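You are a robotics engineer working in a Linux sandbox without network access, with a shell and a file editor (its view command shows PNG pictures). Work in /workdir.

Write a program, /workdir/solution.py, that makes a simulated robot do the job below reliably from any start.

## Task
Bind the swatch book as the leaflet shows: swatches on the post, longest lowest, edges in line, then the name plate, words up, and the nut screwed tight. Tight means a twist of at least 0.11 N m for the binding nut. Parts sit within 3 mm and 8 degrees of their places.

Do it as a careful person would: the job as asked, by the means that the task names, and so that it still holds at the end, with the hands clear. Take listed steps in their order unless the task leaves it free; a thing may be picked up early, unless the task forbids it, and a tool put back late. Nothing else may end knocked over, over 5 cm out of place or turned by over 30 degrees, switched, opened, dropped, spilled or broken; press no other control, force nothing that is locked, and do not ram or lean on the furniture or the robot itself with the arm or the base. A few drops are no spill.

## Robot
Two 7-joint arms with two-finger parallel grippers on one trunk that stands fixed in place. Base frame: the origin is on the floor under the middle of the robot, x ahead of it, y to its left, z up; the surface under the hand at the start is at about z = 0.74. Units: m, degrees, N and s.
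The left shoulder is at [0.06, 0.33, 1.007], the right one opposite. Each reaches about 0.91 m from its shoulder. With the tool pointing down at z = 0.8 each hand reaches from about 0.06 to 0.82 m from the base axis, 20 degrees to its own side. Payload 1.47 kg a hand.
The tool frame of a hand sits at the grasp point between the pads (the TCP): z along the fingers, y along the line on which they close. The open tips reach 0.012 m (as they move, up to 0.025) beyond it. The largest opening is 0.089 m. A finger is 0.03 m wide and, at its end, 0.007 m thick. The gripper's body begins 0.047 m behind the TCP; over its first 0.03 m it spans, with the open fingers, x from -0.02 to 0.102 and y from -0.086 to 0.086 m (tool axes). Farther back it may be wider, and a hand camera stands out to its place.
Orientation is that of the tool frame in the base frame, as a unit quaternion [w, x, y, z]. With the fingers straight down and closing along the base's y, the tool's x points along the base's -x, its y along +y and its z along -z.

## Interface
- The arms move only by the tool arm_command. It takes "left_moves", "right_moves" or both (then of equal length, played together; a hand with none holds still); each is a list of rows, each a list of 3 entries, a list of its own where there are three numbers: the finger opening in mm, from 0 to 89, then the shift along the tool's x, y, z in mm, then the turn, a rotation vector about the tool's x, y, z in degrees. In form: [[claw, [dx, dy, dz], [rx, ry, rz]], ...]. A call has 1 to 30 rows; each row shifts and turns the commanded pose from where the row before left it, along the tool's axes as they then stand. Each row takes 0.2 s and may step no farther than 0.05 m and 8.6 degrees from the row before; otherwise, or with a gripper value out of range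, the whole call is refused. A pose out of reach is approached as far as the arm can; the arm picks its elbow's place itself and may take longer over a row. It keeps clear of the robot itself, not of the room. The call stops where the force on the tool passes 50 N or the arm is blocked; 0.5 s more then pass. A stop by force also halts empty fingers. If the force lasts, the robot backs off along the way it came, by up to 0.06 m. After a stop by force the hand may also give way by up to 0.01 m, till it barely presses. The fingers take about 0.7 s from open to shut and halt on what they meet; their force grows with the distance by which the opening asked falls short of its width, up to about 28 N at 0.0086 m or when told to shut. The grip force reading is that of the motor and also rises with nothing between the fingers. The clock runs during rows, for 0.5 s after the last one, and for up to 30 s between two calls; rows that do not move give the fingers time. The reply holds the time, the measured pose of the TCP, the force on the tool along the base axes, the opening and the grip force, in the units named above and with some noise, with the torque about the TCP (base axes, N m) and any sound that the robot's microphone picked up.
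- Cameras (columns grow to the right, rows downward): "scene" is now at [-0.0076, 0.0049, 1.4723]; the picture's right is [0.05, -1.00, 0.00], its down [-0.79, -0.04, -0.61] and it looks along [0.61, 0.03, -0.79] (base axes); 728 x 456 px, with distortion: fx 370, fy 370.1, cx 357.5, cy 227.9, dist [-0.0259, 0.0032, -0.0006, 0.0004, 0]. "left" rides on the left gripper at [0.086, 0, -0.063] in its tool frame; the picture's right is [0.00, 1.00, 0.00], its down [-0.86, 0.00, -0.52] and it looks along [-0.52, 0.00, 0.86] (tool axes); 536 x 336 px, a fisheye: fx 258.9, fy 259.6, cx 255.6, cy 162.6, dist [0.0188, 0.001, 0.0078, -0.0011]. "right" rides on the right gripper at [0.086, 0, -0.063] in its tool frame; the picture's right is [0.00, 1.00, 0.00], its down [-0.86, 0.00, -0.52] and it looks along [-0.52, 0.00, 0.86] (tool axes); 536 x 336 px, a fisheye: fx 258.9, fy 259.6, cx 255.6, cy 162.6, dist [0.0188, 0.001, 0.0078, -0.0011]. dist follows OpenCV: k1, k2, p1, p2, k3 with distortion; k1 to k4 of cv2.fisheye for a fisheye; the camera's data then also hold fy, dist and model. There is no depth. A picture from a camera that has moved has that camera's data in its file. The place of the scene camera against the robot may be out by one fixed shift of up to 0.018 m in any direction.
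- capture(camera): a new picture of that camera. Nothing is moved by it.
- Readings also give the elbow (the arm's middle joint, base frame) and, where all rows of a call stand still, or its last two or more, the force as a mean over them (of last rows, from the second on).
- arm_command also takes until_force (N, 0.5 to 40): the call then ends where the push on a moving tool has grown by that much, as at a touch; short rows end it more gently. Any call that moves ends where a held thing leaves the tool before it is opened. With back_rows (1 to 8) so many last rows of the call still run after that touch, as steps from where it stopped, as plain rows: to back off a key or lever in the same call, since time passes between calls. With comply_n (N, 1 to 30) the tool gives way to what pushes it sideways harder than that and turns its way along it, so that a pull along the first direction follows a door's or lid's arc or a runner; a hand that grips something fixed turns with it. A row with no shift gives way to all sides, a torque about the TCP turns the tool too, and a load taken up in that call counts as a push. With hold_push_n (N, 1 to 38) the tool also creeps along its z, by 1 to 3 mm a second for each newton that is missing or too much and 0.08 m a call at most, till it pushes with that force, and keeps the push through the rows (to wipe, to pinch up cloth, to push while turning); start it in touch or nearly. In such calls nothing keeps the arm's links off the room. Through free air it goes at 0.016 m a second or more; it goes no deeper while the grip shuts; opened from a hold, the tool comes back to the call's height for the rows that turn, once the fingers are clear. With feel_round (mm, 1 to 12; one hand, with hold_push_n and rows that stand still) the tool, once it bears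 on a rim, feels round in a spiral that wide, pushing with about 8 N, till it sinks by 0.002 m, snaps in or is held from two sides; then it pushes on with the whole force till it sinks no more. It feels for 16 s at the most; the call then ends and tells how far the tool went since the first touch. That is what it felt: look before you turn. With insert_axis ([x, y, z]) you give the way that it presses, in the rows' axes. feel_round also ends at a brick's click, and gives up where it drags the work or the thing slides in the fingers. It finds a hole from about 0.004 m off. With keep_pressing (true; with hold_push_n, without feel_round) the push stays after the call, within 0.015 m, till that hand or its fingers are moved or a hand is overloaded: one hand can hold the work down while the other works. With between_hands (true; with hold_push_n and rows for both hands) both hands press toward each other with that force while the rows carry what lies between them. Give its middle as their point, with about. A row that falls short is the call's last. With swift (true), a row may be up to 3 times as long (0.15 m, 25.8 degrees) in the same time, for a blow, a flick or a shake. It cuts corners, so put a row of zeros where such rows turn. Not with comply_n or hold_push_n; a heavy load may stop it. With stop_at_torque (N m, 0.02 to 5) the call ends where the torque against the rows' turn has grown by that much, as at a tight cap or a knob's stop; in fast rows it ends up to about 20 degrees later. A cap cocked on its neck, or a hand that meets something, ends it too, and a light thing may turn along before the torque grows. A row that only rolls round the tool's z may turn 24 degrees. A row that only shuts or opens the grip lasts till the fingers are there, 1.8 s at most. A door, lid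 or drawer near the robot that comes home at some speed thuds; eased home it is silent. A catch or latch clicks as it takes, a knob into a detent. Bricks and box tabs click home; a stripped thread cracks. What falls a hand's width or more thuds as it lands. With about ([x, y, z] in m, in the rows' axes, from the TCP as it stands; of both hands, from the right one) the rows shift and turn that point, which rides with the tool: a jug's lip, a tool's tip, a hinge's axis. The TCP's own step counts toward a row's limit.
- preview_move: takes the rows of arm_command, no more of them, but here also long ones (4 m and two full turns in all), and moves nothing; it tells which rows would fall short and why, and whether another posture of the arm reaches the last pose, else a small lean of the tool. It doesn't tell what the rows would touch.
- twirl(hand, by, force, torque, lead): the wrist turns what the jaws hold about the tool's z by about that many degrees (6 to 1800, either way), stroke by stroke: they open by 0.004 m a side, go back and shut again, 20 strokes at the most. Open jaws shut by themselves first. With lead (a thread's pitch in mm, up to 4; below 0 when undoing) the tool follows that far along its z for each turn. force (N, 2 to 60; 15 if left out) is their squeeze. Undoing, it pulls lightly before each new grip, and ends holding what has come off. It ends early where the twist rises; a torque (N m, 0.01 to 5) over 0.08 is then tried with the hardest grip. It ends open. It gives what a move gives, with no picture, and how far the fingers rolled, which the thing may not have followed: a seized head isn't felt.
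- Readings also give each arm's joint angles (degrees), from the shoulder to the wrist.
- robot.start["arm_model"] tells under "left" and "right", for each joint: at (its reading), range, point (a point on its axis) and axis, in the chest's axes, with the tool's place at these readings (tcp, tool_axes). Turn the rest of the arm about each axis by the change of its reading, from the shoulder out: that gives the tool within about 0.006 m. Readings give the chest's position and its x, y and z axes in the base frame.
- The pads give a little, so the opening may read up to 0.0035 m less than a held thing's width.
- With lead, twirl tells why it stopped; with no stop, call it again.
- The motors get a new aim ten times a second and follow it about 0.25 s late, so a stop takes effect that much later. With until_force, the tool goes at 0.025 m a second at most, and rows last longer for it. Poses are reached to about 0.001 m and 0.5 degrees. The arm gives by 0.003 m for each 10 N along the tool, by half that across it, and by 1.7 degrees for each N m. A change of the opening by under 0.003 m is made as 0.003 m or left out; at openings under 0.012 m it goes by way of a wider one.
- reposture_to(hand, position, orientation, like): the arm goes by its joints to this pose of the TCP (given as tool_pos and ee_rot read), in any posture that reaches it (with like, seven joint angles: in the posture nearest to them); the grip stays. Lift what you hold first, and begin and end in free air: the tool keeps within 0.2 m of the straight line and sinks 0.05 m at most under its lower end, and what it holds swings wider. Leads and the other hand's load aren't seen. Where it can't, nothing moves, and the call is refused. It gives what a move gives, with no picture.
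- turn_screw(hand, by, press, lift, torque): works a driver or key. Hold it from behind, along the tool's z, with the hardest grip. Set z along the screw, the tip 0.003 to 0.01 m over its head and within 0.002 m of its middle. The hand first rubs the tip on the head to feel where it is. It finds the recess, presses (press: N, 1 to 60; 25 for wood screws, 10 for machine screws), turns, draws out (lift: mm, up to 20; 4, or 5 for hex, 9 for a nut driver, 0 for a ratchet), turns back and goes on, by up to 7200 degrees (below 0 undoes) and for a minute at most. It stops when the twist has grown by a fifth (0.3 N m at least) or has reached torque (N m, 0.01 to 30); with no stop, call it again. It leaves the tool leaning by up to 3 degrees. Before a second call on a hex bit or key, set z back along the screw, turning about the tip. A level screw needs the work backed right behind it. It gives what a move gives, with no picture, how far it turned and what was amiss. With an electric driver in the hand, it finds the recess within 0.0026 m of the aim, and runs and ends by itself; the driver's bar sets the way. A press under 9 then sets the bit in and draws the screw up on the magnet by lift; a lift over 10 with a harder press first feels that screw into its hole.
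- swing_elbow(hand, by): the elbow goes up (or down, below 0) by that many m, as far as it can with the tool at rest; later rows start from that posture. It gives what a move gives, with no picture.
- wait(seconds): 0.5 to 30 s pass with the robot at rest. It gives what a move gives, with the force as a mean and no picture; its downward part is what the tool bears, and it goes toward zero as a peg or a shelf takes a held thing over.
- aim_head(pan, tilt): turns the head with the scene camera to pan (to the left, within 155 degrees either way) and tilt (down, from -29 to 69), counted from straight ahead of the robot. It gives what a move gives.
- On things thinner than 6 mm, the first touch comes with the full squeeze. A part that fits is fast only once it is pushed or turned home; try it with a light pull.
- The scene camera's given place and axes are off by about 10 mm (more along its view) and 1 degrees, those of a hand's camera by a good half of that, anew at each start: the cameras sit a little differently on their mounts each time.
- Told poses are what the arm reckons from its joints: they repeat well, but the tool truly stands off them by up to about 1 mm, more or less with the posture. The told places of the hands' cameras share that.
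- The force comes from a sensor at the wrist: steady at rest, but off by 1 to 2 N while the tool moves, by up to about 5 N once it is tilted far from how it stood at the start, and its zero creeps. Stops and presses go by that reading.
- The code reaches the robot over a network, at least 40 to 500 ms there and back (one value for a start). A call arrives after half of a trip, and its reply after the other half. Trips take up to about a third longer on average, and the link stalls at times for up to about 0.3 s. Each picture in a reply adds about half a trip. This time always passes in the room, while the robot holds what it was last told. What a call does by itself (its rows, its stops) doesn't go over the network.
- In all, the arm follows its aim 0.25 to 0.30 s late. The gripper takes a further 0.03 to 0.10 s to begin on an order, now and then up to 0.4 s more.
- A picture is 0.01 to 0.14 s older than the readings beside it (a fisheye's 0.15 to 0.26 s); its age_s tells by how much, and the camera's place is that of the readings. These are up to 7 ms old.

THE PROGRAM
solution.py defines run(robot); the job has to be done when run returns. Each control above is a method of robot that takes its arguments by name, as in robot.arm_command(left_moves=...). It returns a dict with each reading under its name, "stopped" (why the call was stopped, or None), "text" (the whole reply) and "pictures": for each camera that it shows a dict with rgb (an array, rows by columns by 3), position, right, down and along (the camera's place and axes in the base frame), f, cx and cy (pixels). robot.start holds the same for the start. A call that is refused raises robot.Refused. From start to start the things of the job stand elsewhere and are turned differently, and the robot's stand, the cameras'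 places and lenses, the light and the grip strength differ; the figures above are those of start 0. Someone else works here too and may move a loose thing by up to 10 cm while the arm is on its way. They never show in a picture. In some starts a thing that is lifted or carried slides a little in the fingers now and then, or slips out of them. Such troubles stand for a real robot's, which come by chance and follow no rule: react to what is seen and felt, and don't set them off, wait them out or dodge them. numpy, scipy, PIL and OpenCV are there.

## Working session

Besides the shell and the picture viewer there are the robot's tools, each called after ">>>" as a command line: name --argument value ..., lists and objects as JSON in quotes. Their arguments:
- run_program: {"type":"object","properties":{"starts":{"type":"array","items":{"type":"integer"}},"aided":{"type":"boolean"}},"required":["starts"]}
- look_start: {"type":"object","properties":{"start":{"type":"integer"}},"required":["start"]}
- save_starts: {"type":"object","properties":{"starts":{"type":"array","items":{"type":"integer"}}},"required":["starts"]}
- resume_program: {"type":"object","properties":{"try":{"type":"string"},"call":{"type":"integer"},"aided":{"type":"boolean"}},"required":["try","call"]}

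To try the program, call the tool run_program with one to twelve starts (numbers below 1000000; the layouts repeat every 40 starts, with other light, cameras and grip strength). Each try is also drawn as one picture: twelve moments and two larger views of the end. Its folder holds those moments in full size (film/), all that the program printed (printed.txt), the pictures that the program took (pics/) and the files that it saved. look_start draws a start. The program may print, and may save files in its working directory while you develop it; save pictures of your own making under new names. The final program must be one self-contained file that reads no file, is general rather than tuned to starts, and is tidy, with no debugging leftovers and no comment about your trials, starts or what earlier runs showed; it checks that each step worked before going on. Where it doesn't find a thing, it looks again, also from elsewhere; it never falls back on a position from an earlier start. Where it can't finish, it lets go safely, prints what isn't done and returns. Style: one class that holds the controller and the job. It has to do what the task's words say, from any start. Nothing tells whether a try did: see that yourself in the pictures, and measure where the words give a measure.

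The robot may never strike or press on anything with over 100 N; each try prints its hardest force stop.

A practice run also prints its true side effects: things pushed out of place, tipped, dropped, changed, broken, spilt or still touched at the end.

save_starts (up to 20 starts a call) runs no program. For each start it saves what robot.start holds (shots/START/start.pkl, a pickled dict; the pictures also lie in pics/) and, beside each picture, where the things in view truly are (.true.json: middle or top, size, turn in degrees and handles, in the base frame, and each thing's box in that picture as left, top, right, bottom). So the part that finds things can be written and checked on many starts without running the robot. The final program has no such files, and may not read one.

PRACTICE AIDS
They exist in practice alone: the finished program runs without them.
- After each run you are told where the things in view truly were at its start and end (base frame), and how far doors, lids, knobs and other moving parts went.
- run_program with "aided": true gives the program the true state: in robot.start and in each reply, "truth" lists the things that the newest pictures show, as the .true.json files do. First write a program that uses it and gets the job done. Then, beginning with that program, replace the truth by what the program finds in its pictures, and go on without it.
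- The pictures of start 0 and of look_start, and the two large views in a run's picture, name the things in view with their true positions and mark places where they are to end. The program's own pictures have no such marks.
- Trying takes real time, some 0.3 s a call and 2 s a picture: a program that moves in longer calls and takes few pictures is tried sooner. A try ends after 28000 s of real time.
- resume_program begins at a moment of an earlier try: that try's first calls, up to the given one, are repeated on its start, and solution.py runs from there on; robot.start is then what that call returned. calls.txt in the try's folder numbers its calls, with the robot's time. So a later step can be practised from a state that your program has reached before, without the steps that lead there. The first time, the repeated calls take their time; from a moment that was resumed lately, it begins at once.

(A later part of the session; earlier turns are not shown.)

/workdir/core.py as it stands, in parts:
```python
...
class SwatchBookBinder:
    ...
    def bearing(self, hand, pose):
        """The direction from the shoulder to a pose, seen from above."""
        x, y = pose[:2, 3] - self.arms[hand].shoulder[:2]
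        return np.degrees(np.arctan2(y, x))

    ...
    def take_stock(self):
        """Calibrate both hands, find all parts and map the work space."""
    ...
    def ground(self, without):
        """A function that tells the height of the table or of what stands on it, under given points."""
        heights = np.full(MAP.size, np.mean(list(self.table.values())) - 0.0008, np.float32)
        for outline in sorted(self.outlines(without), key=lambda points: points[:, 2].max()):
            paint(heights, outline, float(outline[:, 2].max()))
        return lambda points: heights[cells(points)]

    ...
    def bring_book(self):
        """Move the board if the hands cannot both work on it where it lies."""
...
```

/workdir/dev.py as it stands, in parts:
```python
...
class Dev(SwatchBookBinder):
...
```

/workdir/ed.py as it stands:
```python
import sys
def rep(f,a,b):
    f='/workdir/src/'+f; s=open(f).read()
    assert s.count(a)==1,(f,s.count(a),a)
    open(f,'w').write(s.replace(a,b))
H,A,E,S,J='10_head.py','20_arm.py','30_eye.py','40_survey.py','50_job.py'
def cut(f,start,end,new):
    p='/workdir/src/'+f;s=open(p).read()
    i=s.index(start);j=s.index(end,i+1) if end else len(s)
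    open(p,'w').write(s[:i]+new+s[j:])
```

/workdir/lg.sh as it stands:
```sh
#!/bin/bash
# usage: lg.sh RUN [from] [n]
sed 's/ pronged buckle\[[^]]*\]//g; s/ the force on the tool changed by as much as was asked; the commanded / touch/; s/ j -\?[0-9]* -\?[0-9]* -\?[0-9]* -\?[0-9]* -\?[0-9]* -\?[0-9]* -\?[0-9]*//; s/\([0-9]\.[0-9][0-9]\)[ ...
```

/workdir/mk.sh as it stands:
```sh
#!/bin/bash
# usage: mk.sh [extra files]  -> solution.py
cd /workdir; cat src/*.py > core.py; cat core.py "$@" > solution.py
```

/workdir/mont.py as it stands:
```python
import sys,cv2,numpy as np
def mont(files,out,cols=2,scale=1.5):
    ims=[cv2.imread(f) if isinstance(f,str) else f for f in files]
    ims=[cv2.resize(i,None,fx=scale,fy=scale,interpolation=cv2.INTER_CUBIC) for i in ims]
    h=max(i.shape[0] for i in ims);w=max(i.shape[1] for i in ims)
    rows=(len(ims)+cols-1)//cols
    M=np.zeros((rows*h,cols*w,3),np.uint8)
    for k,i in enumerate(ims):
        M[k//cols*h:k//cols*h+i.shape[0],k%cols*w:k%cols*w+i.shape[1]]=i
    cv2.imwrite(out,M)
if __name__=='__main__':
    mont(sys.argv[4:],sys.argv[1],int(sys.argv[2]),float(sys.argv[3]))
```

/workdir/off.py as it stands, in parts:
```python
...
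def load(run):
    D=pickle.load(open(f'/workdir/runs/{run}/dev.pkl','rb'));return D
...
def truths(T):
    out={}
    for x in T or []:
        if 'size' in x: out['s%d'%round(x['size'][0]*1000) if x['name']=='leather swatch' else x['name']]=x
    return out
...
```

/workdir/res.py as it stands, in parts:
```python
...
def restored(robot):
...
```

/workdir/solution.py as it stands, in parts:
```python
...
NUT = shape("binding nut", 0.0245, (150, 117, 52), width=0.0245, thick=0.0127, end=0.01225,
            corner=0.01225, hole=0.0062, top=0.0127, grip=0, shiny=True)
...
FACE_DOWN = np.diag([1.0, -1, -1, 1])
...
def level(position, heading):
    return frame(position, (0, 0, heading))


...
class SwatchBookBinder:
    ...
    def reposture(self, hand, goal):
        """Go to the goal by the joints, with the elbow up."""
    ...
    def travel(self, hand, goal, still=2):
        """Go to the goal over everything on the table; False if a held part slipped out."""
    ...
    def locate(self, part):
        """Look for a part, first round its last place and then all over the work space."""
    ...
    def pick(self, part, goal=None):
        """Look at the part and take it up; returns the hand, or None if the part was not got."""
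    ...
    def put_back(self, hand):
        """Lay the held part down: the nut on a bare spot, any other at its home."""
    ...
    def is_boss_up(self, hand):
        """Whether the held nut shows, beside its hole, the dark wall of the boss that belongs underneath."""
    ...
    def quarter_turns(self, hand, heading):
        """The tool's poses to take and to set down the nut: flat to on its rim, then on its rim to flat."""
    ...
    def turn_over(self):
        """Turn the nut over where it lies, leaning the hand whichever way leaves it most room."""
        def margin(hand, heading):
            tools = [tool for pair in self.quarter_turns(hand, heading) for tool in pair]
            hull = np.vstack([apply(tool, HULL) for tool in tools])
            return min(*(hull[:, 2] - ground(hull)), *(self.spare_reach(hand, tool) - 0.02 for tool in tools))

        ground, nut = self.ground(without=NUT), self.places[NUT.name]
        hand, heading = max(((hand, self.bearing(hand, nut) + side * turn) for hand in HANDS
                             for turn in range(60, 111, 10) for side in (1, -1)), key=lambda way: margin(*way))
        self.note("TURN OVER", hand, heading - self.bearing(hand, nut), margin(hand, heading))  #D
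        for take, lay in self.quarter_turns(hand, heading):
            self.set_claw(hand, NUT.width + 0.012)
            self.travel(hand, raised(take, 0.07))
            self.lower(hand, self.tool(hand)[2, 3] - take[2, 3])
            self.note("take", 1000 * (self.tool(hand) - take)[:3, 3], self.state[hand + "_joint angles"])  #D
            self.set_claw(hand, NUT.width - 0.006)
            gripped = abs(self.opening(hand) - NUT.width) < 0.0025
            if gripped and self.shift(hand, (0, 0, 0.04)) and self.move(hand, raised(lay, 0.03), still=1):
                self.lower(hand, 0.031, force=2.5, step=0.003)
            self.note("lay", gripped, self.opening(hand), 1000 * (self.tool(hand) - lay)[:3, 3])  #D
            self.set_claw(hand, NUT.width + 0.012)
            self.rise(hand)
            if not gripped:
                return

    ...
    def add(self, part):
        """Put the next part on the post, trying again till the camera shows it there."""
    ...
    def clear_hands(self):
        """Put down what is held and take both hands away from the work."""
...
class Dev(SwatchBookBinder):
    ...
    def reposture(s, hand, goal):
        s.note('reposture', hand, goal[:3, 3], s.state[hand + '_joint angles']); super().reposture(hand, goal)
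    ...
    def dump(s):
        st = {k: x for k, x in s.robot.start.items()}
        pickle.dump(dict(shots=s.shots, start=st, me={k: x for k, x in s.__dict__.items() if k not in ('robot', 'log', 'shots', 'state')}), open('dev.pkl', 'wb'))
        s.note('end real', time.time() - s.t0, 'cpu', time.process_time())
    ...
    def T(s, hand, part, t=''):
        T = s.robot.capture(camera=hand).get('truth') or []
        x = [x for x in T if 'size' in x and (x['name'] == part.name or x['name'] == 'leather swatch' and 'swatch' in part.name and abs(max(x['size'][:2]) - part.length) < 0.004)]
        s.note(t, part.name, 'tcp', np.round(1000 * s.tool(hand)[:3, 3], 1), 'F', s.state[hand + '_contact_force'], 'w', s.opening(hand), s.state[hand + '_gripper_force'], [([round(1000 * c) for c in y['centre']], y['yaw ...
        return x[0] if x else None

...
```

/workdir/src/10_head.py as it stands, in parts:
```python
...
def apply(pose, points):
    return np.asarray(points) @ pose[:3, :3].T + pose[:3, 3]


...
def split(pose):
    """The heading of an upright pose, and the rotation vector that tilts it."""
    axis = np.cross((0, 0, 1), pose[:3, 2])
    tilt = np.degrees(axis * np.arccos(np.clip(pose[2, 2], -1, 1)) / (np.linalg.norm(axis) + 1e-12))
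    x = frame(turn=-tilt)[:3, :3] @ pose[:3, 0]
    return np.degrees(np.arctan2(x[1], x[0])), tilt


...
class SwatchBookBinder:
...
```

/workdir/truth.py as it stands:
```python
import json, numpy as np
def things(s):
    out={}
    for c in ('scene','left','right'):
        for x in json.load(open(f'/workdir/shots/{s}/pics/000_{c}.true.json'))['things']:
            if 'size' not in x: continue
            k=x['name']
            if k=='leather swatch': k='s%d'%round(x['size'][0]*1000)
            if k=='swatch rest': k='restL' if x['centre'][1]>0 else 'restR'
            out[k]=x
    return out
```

```bash
cd /workdir; W=200 ./lg.sh 039_start2 0 70 | grep -v "stroke\| line "
```

```text
913 look 0 left run/locate/look_at
916 look 1 left locate/confirm/look_at
921 look 2 left locate/confirm/look_at
921 confirm binding nut [531.18 166.44 749.71] -0.004 2.2516 [1. 1. 1. 1.] [1. 1. 1. 1.] [np.True_, np.True_] True
921 grasp binding nut left at [0. 0.] -45 bites [10.7 10.7] slant 0 tilt 0 True
925 look 3 left run/add/pick
925 seen binding nut [ 1.46 -1.49 -0.02] 0.004 [1.   1.   1.   1.   0.34] True
932 at pick [-0.13 -0.54  0.54] [0. 0.] -45 bites [10.7 10.7]
933 gripped binding nut 0.0247 15.4 [-0.43 -0.34 15.2 ] [-0.2, 0.0, -0.3] height 0.0627
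936 look 4 left run/add/is_boss_up binding nut[532, 167, 806, -79, 179]
936 boss 8 13 [4.93 4.93 4.94 4.94 4.84 4.22 3.54 3.24 3.32 3.36 3.29 3.41]
943 stop left lower  touch F [-0.3, 0.0, -0.5] p [0.5299, 0.0195, 0.7677]
950 look 5 left add/locate/look_at binding nut[529, 22, 746, -79, 180]
953 look 6 left locate/confirm/look_at
958 look 7 left locate/confirm/look_at
958 confirm binding nut [527.78  21.1  749.95] -0.0463 3.3111 [1. 1. 1. 1.] [1. 1. 1. 1.] [np.True_, np.True_] True
958 TURN OVER right -70.0 0.0151
963 reposture left [0.45 0.46 0.94] [-55.6, -10.9, 35.7, 130.9, 7.5, 58.5, -114.6]
974 take [0.02 0.02 0.8 ] [-68.1, -83.4, 113.5, 104.2, 8.8, 38.6, 98.6]
983 stop right lower  touch F [0.0, 0.3, 0.4] p [0.5452, 0.0107, 0.769]
983 lay True 0.0239 [0.76 0.46 0.98]
994 take [ 0.23 -0.15 -0.04] [-68.8, -81.0, 114.9, 104.4, 5.3, 38.4, 100.7]
1002 stop right lower  touch F [-0.1, 0.3, 0.4] p [0.538, 0.0154, 0.7691]
1002 lay True 0.0239 [0.16 0.86 1.95]
1005 grasp binding nut left at [0. 0.] -30 bites [10.7 10.7] slant 0 tilt 0 True
1009 reposture right [ 0.45 -0.46  0.94] [-137.1, 18.0, 122.5, 130.7, -17.3, 60.5, 28.2]
1016 look 8 left run/add/pick binding nut[529, 22, 746, -168, 0]
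1016 seen binding nut [-0.55  0.25  0.02] 0.0463 [1. 1. 1. 1. 1.] True
1022 at pick [ 0.07  0.35 -0.16] [0. 0.] -30 bites [10.7 10.7]
1024 gripped binding nut 0.0244 15.6 [ 0.15  0.4  14.3 ] [-0.5, -0.1, -0.3] height 0.0618
1027 look 9 left run/add/is_boss_up binding nut[529, 22, 806, -168, 0]
1027 boss 14 14 [4.45 4.45 4.44 4.43 4.42 4.41 4.4  4.39 4.38 4.38 4.38 4.37]
1030 look 10 left run/add/thread binding nut[500, 157, 807, -159, 1]
1030 held [-0.09  0.04  0.11] [1. 0. 1. 0. 1.]
1030 post [-0.6  -0.45] 179.22 0.7649 [253.11 213.11 103.98]
1037 hover [-0.36 -0.05 16.11]
1039 through 3.5939 [-0.65  0.08  9.11] [-0.4, -0.1, -0.6]
1040 threaded binding nut 0.0244
1047 look 11 left add/inspect/look_at binding nut[573, 129, 785, -159, 0]
1047 seen back board [-0.25 -0.35 -0.12] 0.0931 [0.85 0.75 1.   0.78 0.  ] True
1047 nut [ 0.11 -0.8   1.9 ] [1. 1. 1. 1. 1.] 0.8334
1049 look 12 left bind/inspect/look_at
1049 seen back board [ 0.62  0.2  -0.18] -0.0469 [1.   0.75 1.   0.76 0.  ] True
1061 squared 0.0497 [ 0.2  -0.08  0.3 ] [-0.9, 0.3, 2.1]
1066 look 13 left bind/inspect/look_at s89[585, 105, 761, -67, 0]
1066 seen back board [ 0.46  1.65 -0.21] 0.0527 [1.   0.88 1.   0.65 0.  ] True
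1066 nut [-0.19 -0.59  1.9 ] [1. 1. 1. 1. 1.] 0.8496
1081 stop right lower  touch F [0.0, 0.0, 0.2] p [0.6303, -0.0098, 0.7732]
1081 steady 0.0021 0.3147 True [-0.91  0.88 -0.3 ] [-0.6, 44.2, 30.4, 104.6, 27.9, 14.0, -78.1]
1082 look 14 left run/bind/screw
1082 nut [-0.21 -0.5   6.7 ] [0.88 0.78 1.   1.   1.  ] 0.834
```

```bash
cd /workdir; python3 - <<'E'
from ed import *
rep(J,'''        for take, lay in self.quarter_turns(hand, heading):
''','''        upright = level(nut[:3, 3] + (0, 0, 0.15), heading) @ FACE_DOWN
        self.travel(hand, upright)
        self.reposture(hand, upright)
        for take, lay in self.quarter_turns(hand, heading):
''')
E
cat > x_flip.py <<'E'
def run(robot):
    b=restored(robot)
    b.stacked=9
    try:
        b.locate(NUT)
        # force extra turn-overs: upright -> inverted -> upright
        for k in range(3):
            h=None
            while not h: h=b.pick(NUT)
            up=b.is_boss_up(h); b.put_back(h); b.locate(NUT)
            if not up: continue
            b.turn_over(); b.T(h,NUT,'RESULT'); break
        b.add(NUT); b.clear_hands()
    finally:
        b.dump()
E
python3 res.py 030_start7 82 x_flip.py; cp solution.py v/f7.py; python3 res.py 031_start39 114 x_flip.py; cp solution.py v/f39.py
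```

```text
call 565 hand right add/locate/look_at stacked 9
call 706 hand left pick/locate/look_at stacked 9
```

```bash
cd /workdir; cat > x_flip.py <<'E'
def run(robot):
    b=restored(robot)
    b.stacked=9
    try:
        b.locate(NUT); b.add(NUT); b.clear_hands()
    finally:
        b.dump()
E
python3 res.py 031_start39 114 x_flip.py
```

```text
call 706 hand left pick/locate/look_at stacked 9
```

>>> resume_program --try "031_start39" --call 706 --aided true

```text
start 39: the program ran to its end; ended at 1615 s after 97 calls; force stops 0; side effects: none; picture: runs/040_start39/film.png
truly, at the start (base frame, m): back board middle [0.673, -0.12, 0.762], turned -14.0 degrees; leather swatch middle [0.598, -0.313, 0.758], turned -100.0 degrees; leather swatch middle [0.527, 0.099, 0.758], turned -93.0 degrees; leather swatch middle [0.445, -0.285, 0.758], turned -100.0 degrees; leather swatch middle [0.683, 0.092, 0.758], turned -93.0 degrees; leather swatch middle [0.449, 0.103, 0.758], turned -93.0 degrees; leather swatch middle [0.675, -0.327, 0.758], turned -100.0 degrees; leather swatch middle [0.605, 0.096, 0.758], turned -93.0 degrees; leather swatch middle [0.521, -0.299, 0.758], turned -100.0 degrees; name plate middle [0.47, -0.056, 0.758], turned -93.0 degrees; binding nut middle [0.749, 0.049, 0.746], turned 131.0 degrees; swatch rest middle [0.56, -0.306, 0.748], turned -100.0 degrees; swatch rest middle [0.566, 0.098, 0.748], turned -93.0 degrees; plate block middle [0.47, -0.056, 0.748], turned -93.0 degrees; brown mailer left inner wall middle [0.59, -0.541, 0.741], turned to 0.0 degrees (shut 90.0, open 0.0); brown mailer left wall top middle [0.59, -0.575, 0.741], turned to 0.0 degrees (shut 90.0, open 0.0)
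truly, at the end (base frame, m): back board middle [0.53, -0.16, 0.762], turned -10.0 degrees; leather swatch middle [0.522, -0.157, 0.746], turned -9.0 degrees; leather swatch middle [0.515, -0.157, 0.749], turned -9.0 degrees; leather swatch middle [0.508, -0.156, 0.752], turned -10.0 degrees; leather swatch middle [0.502, -0.155, 0.755], turned -10.0 degrees; leather swatch middle [0.496, -0.154, 0.758], turned -10.0 degrees; leather swatch middle [0.489, -0.153, 0.761], turned -9.0 degrees; leather swatch middle [0.483, -0.152, 0.764], turned -10.0 degrees; leather swatch middle [0.477, -0.151, 0.767], turned -10.0 degrees; name plate middle [0.47, -0.15, 0.77], turned -9.0 degrees; binding nut middle [0.461, -0.148, 0.785], turned 147.0 degrees; pronged buckle middle [0.61, 0.47, 0.762], turned -2.0 degrees; pronged buckle middle [0.61, 0.53, 0.762], turned 2.0 degrees; brown mailer left inner wall middle [0.59, -0.541, 0.741], turned to 0.0 degrees (shut 90.0, open 0.0); brown mailer left front ear middle [0.506, -0.621, 0.741], turned to -0.0 degrees (shut 90.0, open 0.0); brown mailer left wall top middle [0.59, -0.575, 0.741], turned to 0.0 degrees (shut 90.0, open 0.0)
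truly, parts that move: brown mailer left inner wall turns from 90 (shut) to 0 (open) degrees: 0 at the start, 0 to 0 on the way, 0 at the end; brown mailer left wall top turns from 90 (shut) to 0 (open) degrees: 0 at the start, 0 to 0 on the way, 0 at the end; brown mailer left front ear turns from 90 (shut) to 0 (open) degrees: -0 at the start, -0 to -0 on the way, -0 at the end
```

```bash
cd /workdir; W=150 ./lg.sh 040_start39 0 90 | grep "TURN\|take\|lay \|boss\|stop\|NOT\|MISS\|threaded\|nut\["; cat > r_flip.py <<'E'
def run(robot):
    b = Dev(robot)
    try:
        b.take_stock(); b.bring_book()
        def take():
            for _ in range(6):
                if h := b.pick(NUT):
                    if b.held[h].ready: return h
                    b.put_back(h)
        for k in range(3):
            h = take(); up = b.is_boss_up(h); t = b.T(h, NUT, 'BOSS %s' % up); b.put_back(h); b.locate(NUT)
            if k < 2: b.turn_over()
        b.clear_hands()
    finally:
        b.dump()
E
./mk.sh dev.py r_flip.py
```

```text
1444 stop left lower  touch F [0.5, 0.4, 0.8] p [0.7682, 0.0619, 0.7693]
1457 stop left lower  touch F [0.5, 0.7, 1.4] p [0.5416, -0.0231, 0.7694]
1469 look 4 right run/add/pick binding nut[546, -22, 746, 80, 180]
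1482 look 5 right run/add/is_boss_up binding nut[547, -23, 806, 79, 180]
1482 boss 7 13 [4.63 4.61 4.63 4.65 4.57 4.24 3.59 3.46 3.54 3.53 3.51 3.52]
1489 stop right lower  touch F [0.7, 0.7, 0.6] p [0.5552, -0.0756, 0.7678]
1496 look 6 right add/locate/look_at binding nut[553, -77, 746, 79, 180]
1505 TURN OVER left -70.0 0.014
1524 stop left lower  touch F [0.1, 0.1, 0.9] p [0.5583, -0.0631, 0.7718]
1524 take [ 0.23 -0.4   6.8 ] [0.1, 57.7, 27.8, 87.3, 52.4, 56.6, -130.2]
1534 stop left lower  touch F [0.5, 0.4, 0.9] p [0.5473, -0.0956, 0.7686]
1534 lay True 0.0244 [ 0.82 -0.21  0.68]
1545 stop left lower  touch F [0.7, 0.2, 1.1] p [0.5601, -0.058, 0.772]
1545 take [0.83 1.31 6.96] [-0.3, 57.7, 27.5, 87.1, 52.3, 57.4, -130.3]
1555 stop left lower  touch F [0.5, 0.4, 1.2] p [0.5494, -0.0882, 0.7685]
1555 lay True 0.0244 [ 0.28 -0.23  1.45]
1568 look 9 right run/add/pick binding nut[560, -70, 746, -126, 0]
1581 look 10 right run/add/is_boss_up binding nut[560, -70, 807, -126, 0]
1581 boss 13 14 [4.62 4.6  4.61 4.6  4.59 4.59 4.58 4.59 4.59 4.59 4.58 4.57]
1585 look 11 right run/add/thread binding nut[419, -82, 807, 149, 0]
1597 stop right lower  touch F [0.4, 0.7, 0.5] p [0.4615, -0.1477, 0.8071]
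1597 threaded binding nut 0.0248
1607 look 12 right add/inspect/look_at binding nut[461, -148, 785, 147, 0]
```

>>> run_program --starts '[33,34,35,36,37,38]' --aided true

```text
start 33: the program ran to its end; ended at 390 s after 181 calls; force stops 0; side effects: none; picture: runs/041_start33/film.png
truly, at the start (base frame, m): back board middle [0.698, 0.0, 0.762], turned -95.0 degrees; leather swatch middle [0.631, -0.242, 0.758], turned -91.0 degrees; leather swatch middle [0.525, 0.204, 0.758], turned -91.0 degrees; leather swatch middle [0.475, -0.238, 0.758], turned -91.0 degrees; leather swatch middle [0.681, 0.201, 0.758], turned -91.0 degrees; leather swatch middle [0.447, 0.205, 0.758], turned -91.0 degrees; leather swatch middle [0.709, -0.244, 0.758], turned -91.0 degrees; leather swatch middle [0.603, 0.202, 0.758], turned -91.0 degrees; leather swatch middle [0.553, -0.24, 0.758], turned -91.0 degrees; name plate middle [0.498, 0.04, 0.758], turned -74.0 degrees; binding nut middle [0.562, 0.047, 0.746], turned 79.0 degrees; swatch rest middle [0.592, -0.241, 0.748], turned -91.0 degrees; plate block middle [0.498, 0.04, 0.748], turned -74.0 degrees; swatch rest middle [0.564, 0.203, 0.748], turned -91.0 degrees; brown mailer left inner wall middle [0.59, -0.441, 0.741], turned to 0.0 degrees (shut 90.0, open 0.0); brown mailer left wall top middle [0.59, -0.475, 0.741], turned to 0.0 degrees (shut 90.0, open 0.0)
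truly, at the end (base frame, m): back board middle [0.619, -0.048, 0.762], turned -104.0 degrees; leather swatch middle [0.631, -0.242, 0.758], turned -91.0 degrees; leather swatch middle [0.525, 0.204, 0.758], turned -91.0 degrees; leather swatch middle [0.475, -0.238, 0.758], turned -91.0 degrees; leather swatch middle [0.681, 0.201, 0.758], turned -91.0 degrees; leather swatch middle [0.447, 0.205, 0.758], turned -91.0 degrees; leather swatch middle [0.709, -0.244, 0.758], turned -91.0 degrees; leather swatch middle [0.603, 0.202, 0.758], turned -91.0 degrees; leather swatch middle [0.553, -0.24, 0.758], turned -91.0 degrees; name plate middle [0.498, 0.04, 0.758], turned -74.0 degrees; binding nut middle [0.537, -0.025, 0.746], turned 83.0 degrees; brown mailer left front ear middle [0.506, -0.521, 0.741], turned to -0.0 degrees (shut 90.0, open 0.0); brown mailer left wall top middle [0.59, -0.475, 0.741], turned to 0.0 degrees (shut 90.0, open 0.0); brown mailer left inner wall middle [0.59, -0.441, 0.741], turned to 0.0 degrees (shut 90.0, open 0.0); brown mailer left outer wall middle [0.59, -0.51, 0.741], turned to -0.0 degrees (shut 90.0, open 0.0); pronged buckle middle [0.61, 0.57, 0.762], turned -2.0 degrees
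truly, parts that move: brown mailer left inner wall turns from 90 (shut) to 0 (open) degrees: 0 at the start, 0 to 0 on the way, 0 at the end; brown mailer left wall top turns from 90 (shut) to 0 (open) degrees: 0 at the start, 0 to 0 on the way, 0 at the end; brown mailer left front ear turns from 90 (shut) to 0 (open) degrees: -0 at the start, -0 to -0 on the way, -0 at the end; brown mailer left outer wall turns from 90 (shut) to 0 (open) degrees: -0 at the start, -0 to -0 on the way, -0 at the end; brown mailer front wall turns from 90 (shut) to 0 (open) degrees: 0 at the start, 0 to 0 on the way, 0 at the end

start 34: the program ran to its end; ended at 366 s after 169 calls; force stops 0; side effects: none; picture: runs/041_start34/film.png
truly, at the start (base frame, m): back board middle [0.543, 0.017, 0.762], turned 180.0 degrees; leather swatch middle [0.553, -0.141, 0.758], turned -92.0 degrees; leather swatch middle [0.452, 0.249, 0.758], turned -84.0 degrees; leather swatch middle [0.397, -0.135, 0.758], turned -92.0 degrees; leather swatch middle [0.608, 0.265, 0.758], turned -84.0 degrees; leather swatch middle [0.375, 0.241, 0.758], turned -84.0 degrees; leather swatch middle [0.631, -0.144, 0.758], turned -92.0 degrees; leather swatch middle [0.53, 0.257, 0.758], turned -84.0 degrees; leather swatch middle [0.475, -0.138, 0.758], turned -92.0 degrees; name plate middle [0.456, 0.097, 0.758], turned -91.0 degrees; binding nut middle [0.586, 0.129, 0.746], turned -15.0 degrees; swatch rest middle [0.491, 0.253, 0.748], turned -84.0 degrees; swatch rest middle [0.514, -0.14, 0.748], turned -92.0 degrees; plate block middle [0.456, 0.097, 0.748], turned -91.0 degrees; brown mailer left inner wall middle [0.49, -0.391, 0.741], turned to 0.0 degrees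 (shut 90.0, open 0.0)
truly, at the end (base frame, m): back board middle [0.455, 0.004, 0.762], turned 180.0 degrees; leather swatch middle [0.553, -0.141, 0.758], turned -92.0 degrees; leather swatch middle [0.452, 0.249, 0.758], turned -84.0 degrees; leather swatch middle [0.397, -0.135, 0.758], turned -92.0 degrees; leather swatch middle [0.608, 0.265, 0.758], turned -84.0 degrees; leather swatch middle [0.375, 0.241, 0.758], turned -84.0 degrees; leather swatch middle [0.631, -0.144, 0.758], turned -92.0 degrees; leather swatch middle [0.53, 0.257, 0.758], turned -84.0 degrees; leather swatch middle [0.475, -0.138, 0.758], turned -92.0 degrees; name plate middle [0.456, 0.097, 0.758], turned -91.0 degrees; binding nut middle [0.581, 0.001, 0.746], turned -19.0 degrees; brown mailer left outer wall middle [0.49, -0.46, 0.741], turned to -0.0 degrees (shut 90.0, open 0.0); brown mailer left front ear middle [0.406, -0.471, 0.741], turned to -0.0 degrees (shut 90.0, open 0.0); brown mailer left wall top middle [0.49, -0.425, 0.741], turned to 0.0 degrees (shut 90.0, open 0.0); brown mailer left inner wall middle [0.49, -0.391, 0.741], turned to 0.0 degrees (shut 90.0, open 0.0); brown mailer left back ear middle [0.574, -0.471, 0.741], turned to 0.0 degrees (shut 90.0, open 0.0)
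truly, parts that move: brown mailer left inner wall turns from 90 (shut) to 0 (open) degrees: 0 at the start, 0 to 0 on the way, 0 at the end; brown mailer left outer wall turns from 90 (shut) to 0 (open) degrees: -0 at the start, -0 to -0 on the way, -0 at the end; brown mailer left front ear turns from 90 (shut) to 0 (open) degrees: -0 at the start, -0 to -0 on the way, -0 at the end; brown mailer left wall top turns from 90 (shut) to 0 (open) degrees: 0 at the start, 0 to 0 on the way, 0 at the end; brown mailer left back ear turns from 90 (shut) to 0 (open) degrees: 0 at the start, 0 to 0 on the way, 0 at the end

start 35: the program ran to its end; ended at 383 s after 170 calls; force stops 0; side effects: none; picture: runs/041_start35/film.png
truly, at the start (base frame, m): back board middle [0.7, 0.005, 0.762], turned -5.0 degrees; leather swatch middle [0.684, -0.19, 0.758], turned -92.0 degrees; leather swatch middle [0.639, 0.169, 0.758], turned -92.0 degrees; leather swatch middle [0.528, -0.184, 0.758], turned -92.0 degrees; leather swatch middle [0.795, 0.164, 0.758], turned -92.0 degrees; leather swatch middle [0.561, 0.172, 0.758], turned -92.0 degrees; leather swatch middle [0.762, -0.193, 0.758], turned -92.0 degrees; leather swatch middle [0.717, 0.167, 0.758], turned -92.0 degrees; leather swatch middle [0.606, -0.187, 0.758], turned -92.0 degrees; name plate middle [0.522, -0.034, 0.758], turned -89.0 degrees; binding nut middle [0.464, -0.143, 0.746], turned 32.0 degrees; plate block middle [0.522, -0.034, 0.748], turned -89.0 degrees; swatch rest middle [0.678, 0.168, 0.748], turned -92.0 degrees; swatch rest middle [0.645, -0.188, 0.748], turned -92.0 degrees
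truly, at the end (base frame, m): back board middle [0.625, 0.028, 0.762], turned -5.0 degrees; leather swatch middle [0.685, -0.19, 0.758], turned -92.0 degrees; leather swatch middle [0.639, 0.169, 0.758], turned -92.0 degrees; leather swatch middle [0.528, -0.184, 0.758], turned -92.0 degrees; leather swatch middle [0.795, 0.164, 0.758], turned -92.0 degrees; leather swatch middle [0.561, 0.172, 0.758], turned -92.0 degrees; leather swatch middle [0.762, -0.193, 0.758], turned -92.0 degrees; leather swatch middle [0.717, 0.167, 0.758], turned -92.0 degrees; leather swatch middle [0.606, -0.187, 0.758], turned -92.0 degrees; name plate middle [0.522, -0.034, 0.758], turned -89.0 degrees; binding nut middle [0.604, -0.041, 0.746], turned -74.0 degrees; brown mailer left front ear middle [0.556, -0.521, 0.741], turned to -0.0 degrees (shut 90.0, open 0.0); brown mailer left wall top middle [0.64, -0.475, 0.741], turned to 0.0 degrees (shut 90.0, open 0.0); brown mailer left inner wall middle [0.64, -0.441, 0.741], turned to 0.0 degrees (shut 90.0, open 0.0); brown mailer left outer wall middle [0.64, -0.51, 0.741], turned to -0.0 degrees (shut 90.0, open 0.0); brown mailer front wall middle [0.555, -0.63, 0.741], turned to 0.0 degrees (shut 90.0, open 0.0)
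truly, parts that move: brown mailer left front ear turns from 90 (shut) to 0 (open) degrees: -0 at the start, -0 to -0 on the way, -0 at the end; brown mailer left wall top turns from 90 (shut) to 0 (open) degrees: 0 at the start, 0 to 0 on the way, 0 at the end; brown mailer left inner wall turns from 90 (shut) to 0 (open) degrees: 0 at the start, 0 to 0 on the way, 0 at the end; brown mailer left outer wall turns from 90 (shut) to 0 (open) degrees: -0 at the start, -0 to -0 on the way, -0 at the end; brown mailer front wall turns from 90 (shut) to 0 (open) degrees: 0 at the start, 0 to 0 on the way, 0 at the end

start 36: the program ran to its end; ended at 390 s after 193 calls; force stops 0; side effects: none; picture: runs/041_start36/film.png
truly, at the start (base frame, m): back board middle [0.673, 0.045, 0.762], turned 121.0 degrees; leather swatch middle [0.699, -0.206, 0.758], turned -112.0 degrees; leather swatch middle [0.578, 0.239, 0.758], turned -87.0 degrees; leather swatch middle [0.554, -0.148, 0.758], turned -112.0 degrees; leather swatch middle [0.734, 0.247, 0.758], turned -87.0 degrees; leather swatch middle [0.5, 0.235, 0.758], turned -87.0 degrees; leather swatch middle [0.771, -0.235, 0.758], turned -112.0 degrees; leather swatch middle [0.656, 0.243, 0.758], turned -87.0 degrees; leather swatch middle [0.626, -0.177, 0.758], turned -112.0 degrees; name plate middle [0.537, 0.031, 0.758], turned -61.0 degrees; binding nut middle [0.786, 0.078, 0.746], turned 125.0 degrees; swatch rest middle [0.617, 0.241, 0.748], turned -87.0 degrees; plate block middle [0.537, 0.031, 0.748], turned -61.0 degrees; swatch rest middle [0.662, -0.191, 0.748], turned -112.0 degrees
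truly, at the end (base frame, m): back board middle [0.667, 0.003, 0.762], turned 88.0 degrees; leather swatch middle [0.699, -0.206, 0.758], turned -112.0 degrees; leather swatch middle [0.578, 0.239, 0.758], turned -87.0 degrees; leather swatch middle [0.554, -0.148, 0.758], turned -112.0 degrees; leather swatch middle [0.734, 0.247, 0.758], turned -87.0 degrees; leather swatch middle [0.5, 0.235, 0.758], turned -87.0 degrees; leather swatch middle [0.771, -0.235, 0.758], turned -112.0 degrees; leather swatch middle [0.656, 0.243, 0.758], turned -87.0 degrees; leather swatch middle [0.626, -0.177, 0.758], turned -112.0 degrees; name plate middle [0.536, 0.037, 0.758], turned -54.0 degrees; binding nut middle [0.555, 0.105, 0.746], turned 27.0 degrees; brown mailer left front ear middle [0.556, -0.471, 0.741], turned to -0.0 degrees (shut 90.0, open 0.0); brown mailer front wall middle [0.555, -0.58, 0.741], turned to 0.0 degrees (shut 90.0, open 0.0); brown mailer left outer wall middle [0.64, -0.46, 0.741], turned to -0.0 degrees (shut 90.0, open 0.0); brown mailer left wall top middle [0.64, -0.425, 0.741], turned to 0.0 degrees (shut 90.0, open 0.0); brown mailer left inner wall middle [0.64, -0.391, 0.741], turned to 0.0 degrees (shut 90.0, open 0.0)
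truly, parts that move: brown mailer left front ear turns from 90 (shut) to 0 (open) degrees: -0 at the start, -0 to -0 on the way, -0 at the end; brown mailer front wall turns from 90 (shut) to 0 (open) degrees: 0 at the start, 0 to 0 on the way, 0 at the end; brown mailer left outer wall turns from 90 (shut) to 0 (open) degrees: -0 at the start, -0 to -0 on the way, -0 at the end; brown mailer left wall top turns from 90 (shut) to 0 (open) degrees: 0 at the start, 0 to 0 on the way, 0 at the end; brown mailer left inner wall turns from 90 (shut) to 0 (open) degrees: 0 at the start, 0 to 0 on the way, 0 at the end

start 37: the program ran to its end; ended at 460 s after 178 calls; force stops 0; side effects: none; picture: runs/041_start37/film.png
truly, at the start (base frame, m): back board middle [0.667, -0.045, 0.762], turned 59.0 degrees; leather swatch middle [0.609, -0.256, 0.758], turned -92.0 degrees; leather swatch middle [0.561, 0.2, 0.758], turned -94.0 degrees; leather swatch middle [0.453, -0.25, 0.758], turned -92.0 degrees; leather swatch middle [0.717, 0.188, 0.758], turned -94.0 degrees; leather swatch middle [0.483, 0.206, 0.758], turned -94.0 degrees; leather swatch middle [0.687, -0.259, 0.758], turned -92.0 degrees; leather swatch middle [0.639, 0.194, 0.758], turned -94.0 degrees; leather swatch middle [0.531, -0.253, 0.758], turned -92.0 degrees; name plate middle [0.473, -0.044, 0.758], turned -86.0 degrees; binding nut middle [0.564, -0.113, 0.746], turned 29.0 degrees; plate block middle [0.473, -0.044, 0.748], turned -86.0 degrees; swatch rest middle [0.6, 0.197, 0.748], turned -94.0 degrees; swatch rest middle [0.57, -0.254, 0.748], turned -92.0 degrees; brown mailer left inner wall middle [0.59, -0.441, 0.741], turned to 0.0 degrees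 (shut 90.0, open 0.0); brown mailer left front ear middle [0.506, -0.521, 0.741], turned to -0.0 degrees (shut 90.0, open 0.0)
truly, at the end (base frame, m): back board middle [0.621, 0.001, 0.762], turned 69.0 degrees; leather swatch middle [0.609, -0.256, 0.758], turned -92.0 degrees; leather swatch middle [0.561, 0.2, 0.758], turned -94.0 degrees; leather swatch middle [0.453, -0.25, 0.758], turned -92.0 degrees; leather swatch middle [0.717, 0.188, 0.758], turned -94.0 degrees; leather swatch middle [0.483, 0.206, 0.758], turned -94.0 degrees; leather swatch middle [0.687, -0.259, 0.758], turned -92.0 degrees; leather swatch middle [0.639, 0.194, 0.758], turned -94.0 degrees; leather swatch middle [0.531, -0.253, 0.758], turned -92.0 degrees; name plate middle [0.473, -0.044, 0.758], turned -86.0 degrees; binding nut middle [0.526, 0.008, 0.746], turned -176.0 degrees; brown mailer left front ear middle [0.506, -0.521, 0.741], turned to -0.0 degrees (shut 90.0, open 0.0); brown mailer left wall top middle [0.59, -0.475, 0.741], turned to 0.0 degrees (shut 90.0, open 0.0); brown mailer left inner wall middle [0.59, -0.441, 0.741], turned to 0.0 degrees (shut 90.0, open 0.0); brown mailer left outer wall middle [0.59, -0.51, 0.741], turned to -0.0 degrees (shut 90.0, open 0.0); pronged buckle middle [0.61, 0.57, 0.762], turned -2.0 degrees
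truly, parts that move: brown mailer left inner wall turns from 90 (shut) to 0 (open) degrees: 0 at the start, 0 to 0 on the way, 0 at the end; brown mailer left front ear turns from 90 (shut) to 0 (open) degrees: -0 at the start, -0 to -0 on the way, -0 at the end; brown mailer left wall top turns from 90 (shut) to 0 (open) degrees: 0 at the start, 0 to 0 on the way, 0 at the end; brown mailer left outer wall turns from 90 (shut) to 0 (open) degrees: -0 at the start, -0 to -0 on the way, -0 at the end; brown mailer front wall turns from 90 (shut) to 0 (open) degrees: 0 at the start, 0 to 0 on the way, 0 at the end

start 38: the program ran to its end; ended at 413 s after 190 calls; force stops 0; side effects: none; picture: runs/041_start38/film.png
truly, at the start (base frame, m): back board middle [0.584, 0.035, 0.762], turned -112.0 degrees; leather swatch middle [0.564, -0.19, 0.758], turned -72.0 degrees; leather swatch middle [0.477, 0.238, 0.758], turned -93.0 degrees; leather swatch middle [0.416, -0.238, 0.758], turned -72.0 degrees; leather swatch middle [0.632, 0.23, 0.758], turned -93.0 degrees; leather swatch middle [0.399, 0.243, 0.758], turned -93.0 degrees; leather swatch middle [0.638, -0.166, 0.758], turned -72.0 degrees; leather swatch middle [0.554, 0.234, 0.758], turned -93.0 degrees; leather swatch middle [0.49, -0.214, 0.758], turned -72.0 degrees; name plate middle [0.417, -0.016, 0.758], turned -63.0 degrees; binding nut middle [0.429, 0.099, 0.746], turned 175.0 degrees; swatch rest middle [0.515, 0.236, 0.748], turned -93.0 degrees; swatch rest middle [0.527, -0.202, 0.748], turned -72.0 degrees; plate block middle [0.417, -0.016, 0.748], turned -63.0 degrees; brown mailer left inner wall middle [0.54, -0.391, 0.741], turned to 0.0 degrees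 (shut 90.0, open 0.0); brown mailer left wall top middle [0.54, -0.425, 0.741], turned to 0.0 degrees (shut 90.0, open 0.0)
truly, at the end (base frame, m): back board middle [0.602, 0.032, 0.762], turned -106.0 degrees; leather swatch middle [0.564, -0.19, 0.758], turned -72.0 degrees; leather swatch middle [0.477, 0.238, 0.758], turned -93.0 degrees; leather swatch middle [0.416, -0.238, 0.758], turned -72.0 degrees; leather swatch middle [0.632, 0.23, 0.758], turned -93.0 degrees; leather swatch middle [0.399, 0.243, 0.758], turned -93.0 degrees; leather swatch middle [0.638, -0.166, 0.758], turned -72.0 degrees; leather swatch middle [0.554, 0.234, 0.758], turned -93.0 degrees; leather swatch middle [0.49, -0.214, 0.758], turned -72.0 degrees; name plate middle [0.417, -0.016, 0.758], turned -63.0 degrees; binding nut middle [0.587, -0.031, 0.751], turned -152.0 degrees; brown mailer left front ear middle [0.456, -0.471, 0.741], turned to -0.0 degrees (shut 90.0, open 0.0); brown mailer left outer wall middle [0.54, -0.46, 0.741], turned to -0.0 degrees (shut 90.0, open 0.0); brown mailer left wall top middle [0.54, -0.425, 0.741], turned to 0.0 degrees (shut 90.0, open 0.0); brown mailer left inner wall middle [0.54, -0.391, 0.741], turned to 0.0 degrees (shut 90.0, open 0.0); brown mailer front wall middle [0.455, -0.58, 0.741], turned to 0.0 degrees (shut 90.0, open 0.0)
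truly, parts that move: brown mailer left inner wall turns from 90 (shut) to 0 (open) degrees: 0 at the start, 0 to 0 on the way, 0 at the end; brown mailer left wall top turns from 90 (shut) to 0 (open) degrees: 0 at the start, 0 to 0 on the way, 0 at the end; brown mailer left front ear turns from 90 (shut) to 0 (open) degrees: -0 at the start, -0 to -0 on the way, -0 at the end; brown mailer left outer wall turns from 90 (shut) to 0 (open) degrees: -0 at the start, -0 to -0 on the way, -0 at the end; brown mailer front wall turns from 90 (shut) to 0 (open) degrees: 0 at the start, 0 to 0 on the way, 0 at the end
```

```bash
cd /workdir; for r in runs/041_*; do echo $r; W=170 ./lg.sh ${r#runs/} 0 900 | grep "TURN\| take \|lay \|BOSS\|NOT\|MISS\|TEXT" | sed 's/tcp.*\[(/[(/'; done
```

```text
runs/041_start33
174 BOSS False binding nut [([561, 47, 806], 79.0, 0)]
198 TURN OVER left 60.0 0.0276
217 take [0.96 0.41 0.5 ] [75.3, 45.7, -22.6, 107.1, -74.1, 50.7, 144.2]
226 lay True 0.0248 [ 0.18 -1.46  0.58]
237 take [-1.44 -0.18  0.86] [71.9, 44.6, -17.6, 107.0, -75.9, 54.2, 144.6]
246 lay True 0.024 [ 0.52 -0.96  1.55]
269 BOSS True binding nut [([535, -28, 806], 160.0, 180)]
290 TURN OVER left 80.0 0.028
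309 take [-0.07 -1.4   0.4 ] [75.8, 50.1, -14.6, 96.1, -55.7, 70.0, 141.1]
318 lay True 0.0248 [-0.4   0.06  1.88]
328 take [1.23 1.05 0.26] [72.3, 49.2, -10.1, 96.3, -58.8, 71.9, 142.4]
337 lay True 0.024 [0.24 0.1  1.45]
360 BOSS False binding nut [([479, -37, 807], 83.0, 0)]
runs/041_start34
165 BOSS False binding nut [([586, 129, 806], -15.0, 1)]
192 TURN OVER left -70.0 0.0124
209 take [ 0.31 -0.68  0.4 ] [-6.8, 55.1, 25.3, 91.8, 55.9, 57.0, -134.1]
218 lay True 0.0248 [ 1.35 -0.18  0.58]
229 take [-1.04 -1.1   0.66] [-4.6, 53.9, 21.8, 92.0, 58.8, 58.9, -135.4]
238 lay True 0.0248 [1.18 0.02 1.45]
263 BOSS True binding nut [([585, 1, 807], -20.0, 180)]
291 TURN OVER left 80.0 0.0219
305 take [ 0.29  1.19 14.8 ] [66.3, 46.4, -18.1, 101.1, -54.5, 68.0, 140.6]
307 lay False 0.0181 [-21.26 -25.47  11.98]
326 BOSS True binding nut [([538, 73, 806], -20.0, 180)]
runs/041_start35
194 BOSS False binding nut [([463, -143, 806], 32.0, 0)]
218 TURN OVER left -80.0 0.0126
240 take [0.37 0.48 0.4 ] [-1.0, 69.0, 27.0, 66.2, 40.9, 69.7, -123.7]
250 lay True 0.0248 [-0.16 -0.85  0.58]
261 take [0.01 0.4  0.56] [-0.3, 68.7, 25.4, 65.9, 42.2, 70.7, -124.1]
270 lay True 0.0244 [ 0.22 -0.95  1.55]
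296 BOSS True binding nut [([606, -41, 806], -74.0, 180)]
319 TURN OVER right 80.0 0.0067
331 take [ 0.4  -0.23  9.9 ] [-10.1, 67.8, 26.8, 66.7, 41.2, 70.1, -123.1]
332 lay False 0.0188 [  9.34 -33.74   7.08]
352 BOSS True binding nut [([658, -52, 806], -74.0, 180)]
runs/041_start36
192 BOSS False binding nut [([507, 93, 806], 133.0, 0)]
213 TURN OVER left 60.0 0.0076
227 take [0.42 0.37 0.3 ] [57.8, 39.5, -12.9, 115.2, -80.3, 57.8, 150.2]
236 lay True 0.0249 [ 1.13 -0.49  0.28]
247 take [ 0.56 -0.35  0.76] [54.1, 38.7, -8.3, 115.3, -81.8, 60.0, 150.1]
256 lay True 0.0239 [ 0.15 -0.23  1.65]
273 BOSS True binding nut [([559, 100, 806], 111.0, 180)]
294 TURN OVER right -60.0 0.0226
312 take [0.43 0.21 0.4 ] [84.4, 49.7, -26.6, 102.2, -68.9, 48.8, 140.3]
321 lay True 0.0249 [ 0.3  -0.15  0.48]
332 take [ 0.88 -0.39  0.56] [80.9, 48.1, -21.8, 102.3, -72.0, 51.5, 141.5]
340 lay True 0.0243 [0.58 0.86 1.55]
362 BOSS False binding nut [([503, 95, 807], 27.0, 1)]
runs/041_start37
204 BOSS False binding nut [([564, -113, 806], 29.0, 0)]
234 TURN OVER right -70.0 0.0276
260 take [ 1.07  0.12 -0.1 ] [72.9, 47.7, -18.4, 101.9, -63.8, 60.2, 141.7]
270 lay True 0.0248 [-0.17  0.58  0.88]
283 take [ 1.16 -0.88 -0.34] [69.5, 46.9, -13.8, 102.0, -66.6, 62.7, 142.9]
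294 lay True 0.024 [1.18 0.31 1.75]
323 BOSS True binding nut [([526, 10, 806], 71.0, 180)]
350 TURN OVER left 60.0 0.0278
366 take [ 0.42 -0.95  1.1 ] [63.8, 34.8, -4.2, 122.4, -84.3, 62.6, 154.7]
377 lay True 0.0243 [ 0.54 -0.07  0.48]
390 take [-0.59 -0.11  0.76] [58.6, 34.5, 1.9, 122.7, -85.9, 65.6, 154.8]
400 lay True 0.0243 [ 0.76 -0.31  1.85]
423 BOSS False binding nut [([472, 25, 807], -176.0, 0)]
runs/041_start38
178 BOSS False binding nut [([428, 98, 806], 175.0, 0)]
204 TURN OVER right -60.0 0.0209
219 take [-0.74  0.92  3.7 ] [68.6, 47.4, -23.6, 104.4, -71.7, 50.6, 142.1]
227 lay True 0.0243 [0.01 1.13 7.98]
238 take [-0.04  0.01  3.66] [66.1, 46.5, -20.1, 104.5, -74.2, 52.8, 143.1]
246 lay True 0.024 [0.82 0.75 8.65]
253 NOT FOUND binding nut
281 BOSS False binding nut [([588, -31, 809], -74.0, 179)]
307 TURN OVER right -60.0 0.0278
326 take [-0.6   0.14  0.3 ] [79.6, 41.0, -16.8, 113.8, -77.9, 55.1, 148.8]
336 lay True 0.025 [-1.24  0.36  2.98]
347 take [ 0.64 -0.78  0.26] [74.1, 39.7, -10.5, 114.2, -81.2, 58.3, 149.7]
355 lay True 0.0243 [0.71 0.51 1.85]
378 BOSS False binding nut [([467, 54, 806], -152.0, 0)]
```

```bash
cd /workdir; export OMP_NUM_THREADS=1 OPENBLAS_NUM_THREADS=1; ./mk.sh; cat > t_hull.py <<'E'
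from off import *
import re
ims=[]
for run in ('041_start34','041_start35','041_start36','041_start38','040_start39'):
    D=load(run);L=open(f'runs/{run}/dev.txt').read().split('\n');last=None
    for j,l in enumerate(L):
        if ' look ' in l: last=int(l.split()[2])
        if 'confirm binding' in l: nut=np.array(re.findall(r'-?[\d.]+',l.split('[')[1].split(']')[0]),float)/1000
        if 'TURN OVER' in l:
            hand,rel=l.split()[3],float(l.split()[4])
            take=[x for x in L[j:] if ' take ' in x][0]
            s=D['shots'][last];me=D['me']
            b=SwatchBookBinder.__new__(SwatchBookBinder);b.__dict__.update(me);b.places=dict(s['places']);b.stacked=s['stacked'];b.places[NUT.name]=level(nut,0)
            head=b.bearing(hand,b.places[NUT.name])+rel;tool=b.quarter_turns(hand,head)[0][0]
            g=b.ground(NUT)
            # ground in the frame of the swing: rows behind the nut, columns aside
            xs=np.arange(-0.25,0.15,0.002);ys=np.arange(-0.12,0.12,0.002)
            P=apply(level(nut,head),np.stack(np.meshgrid(xs,ys,[0],indexing='ij'),-1)[:,:,0])
            im=cv2.applyColorMap(np.clip((g(P)-0.738)*5000,0,255).astype(np.uint8),cv2.COLORMAP_VIRIDIS)
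            cv2.circle(im,(60,125),6,(0,0,255),1)
            T=truths(s['truth'])
            if 'back board' in T:
                t=T['back board'];c=apply(np.linalg.inv(level(nut,head))@level(t['centre'],t['yaw']),[(x,y,0) for x,y in((.09,.029),(.09,-.029),(-.09,-.029),(-.09,.029))])
                cv2.polylines(im,[np.int32(np.column_stack([(c[:,1]+.12)/.002,(c[:,0]+.25)/.002]))],True,(255,255,255))
            im=cv2.resize(im,None,fx=1.4,fy=1.4);cv2.putText(im,run[-2:]+' '+take.split(']')[0].split()[-1],(2,14),0,.5,(255,255,255));ims.append(np.pad(im,((0,0),(0,4),(0,0))))
cv2.imwrite('v/hull.png',np.hstack(ims))
E
python3 t_hull.py
```

```text
(no output)
```

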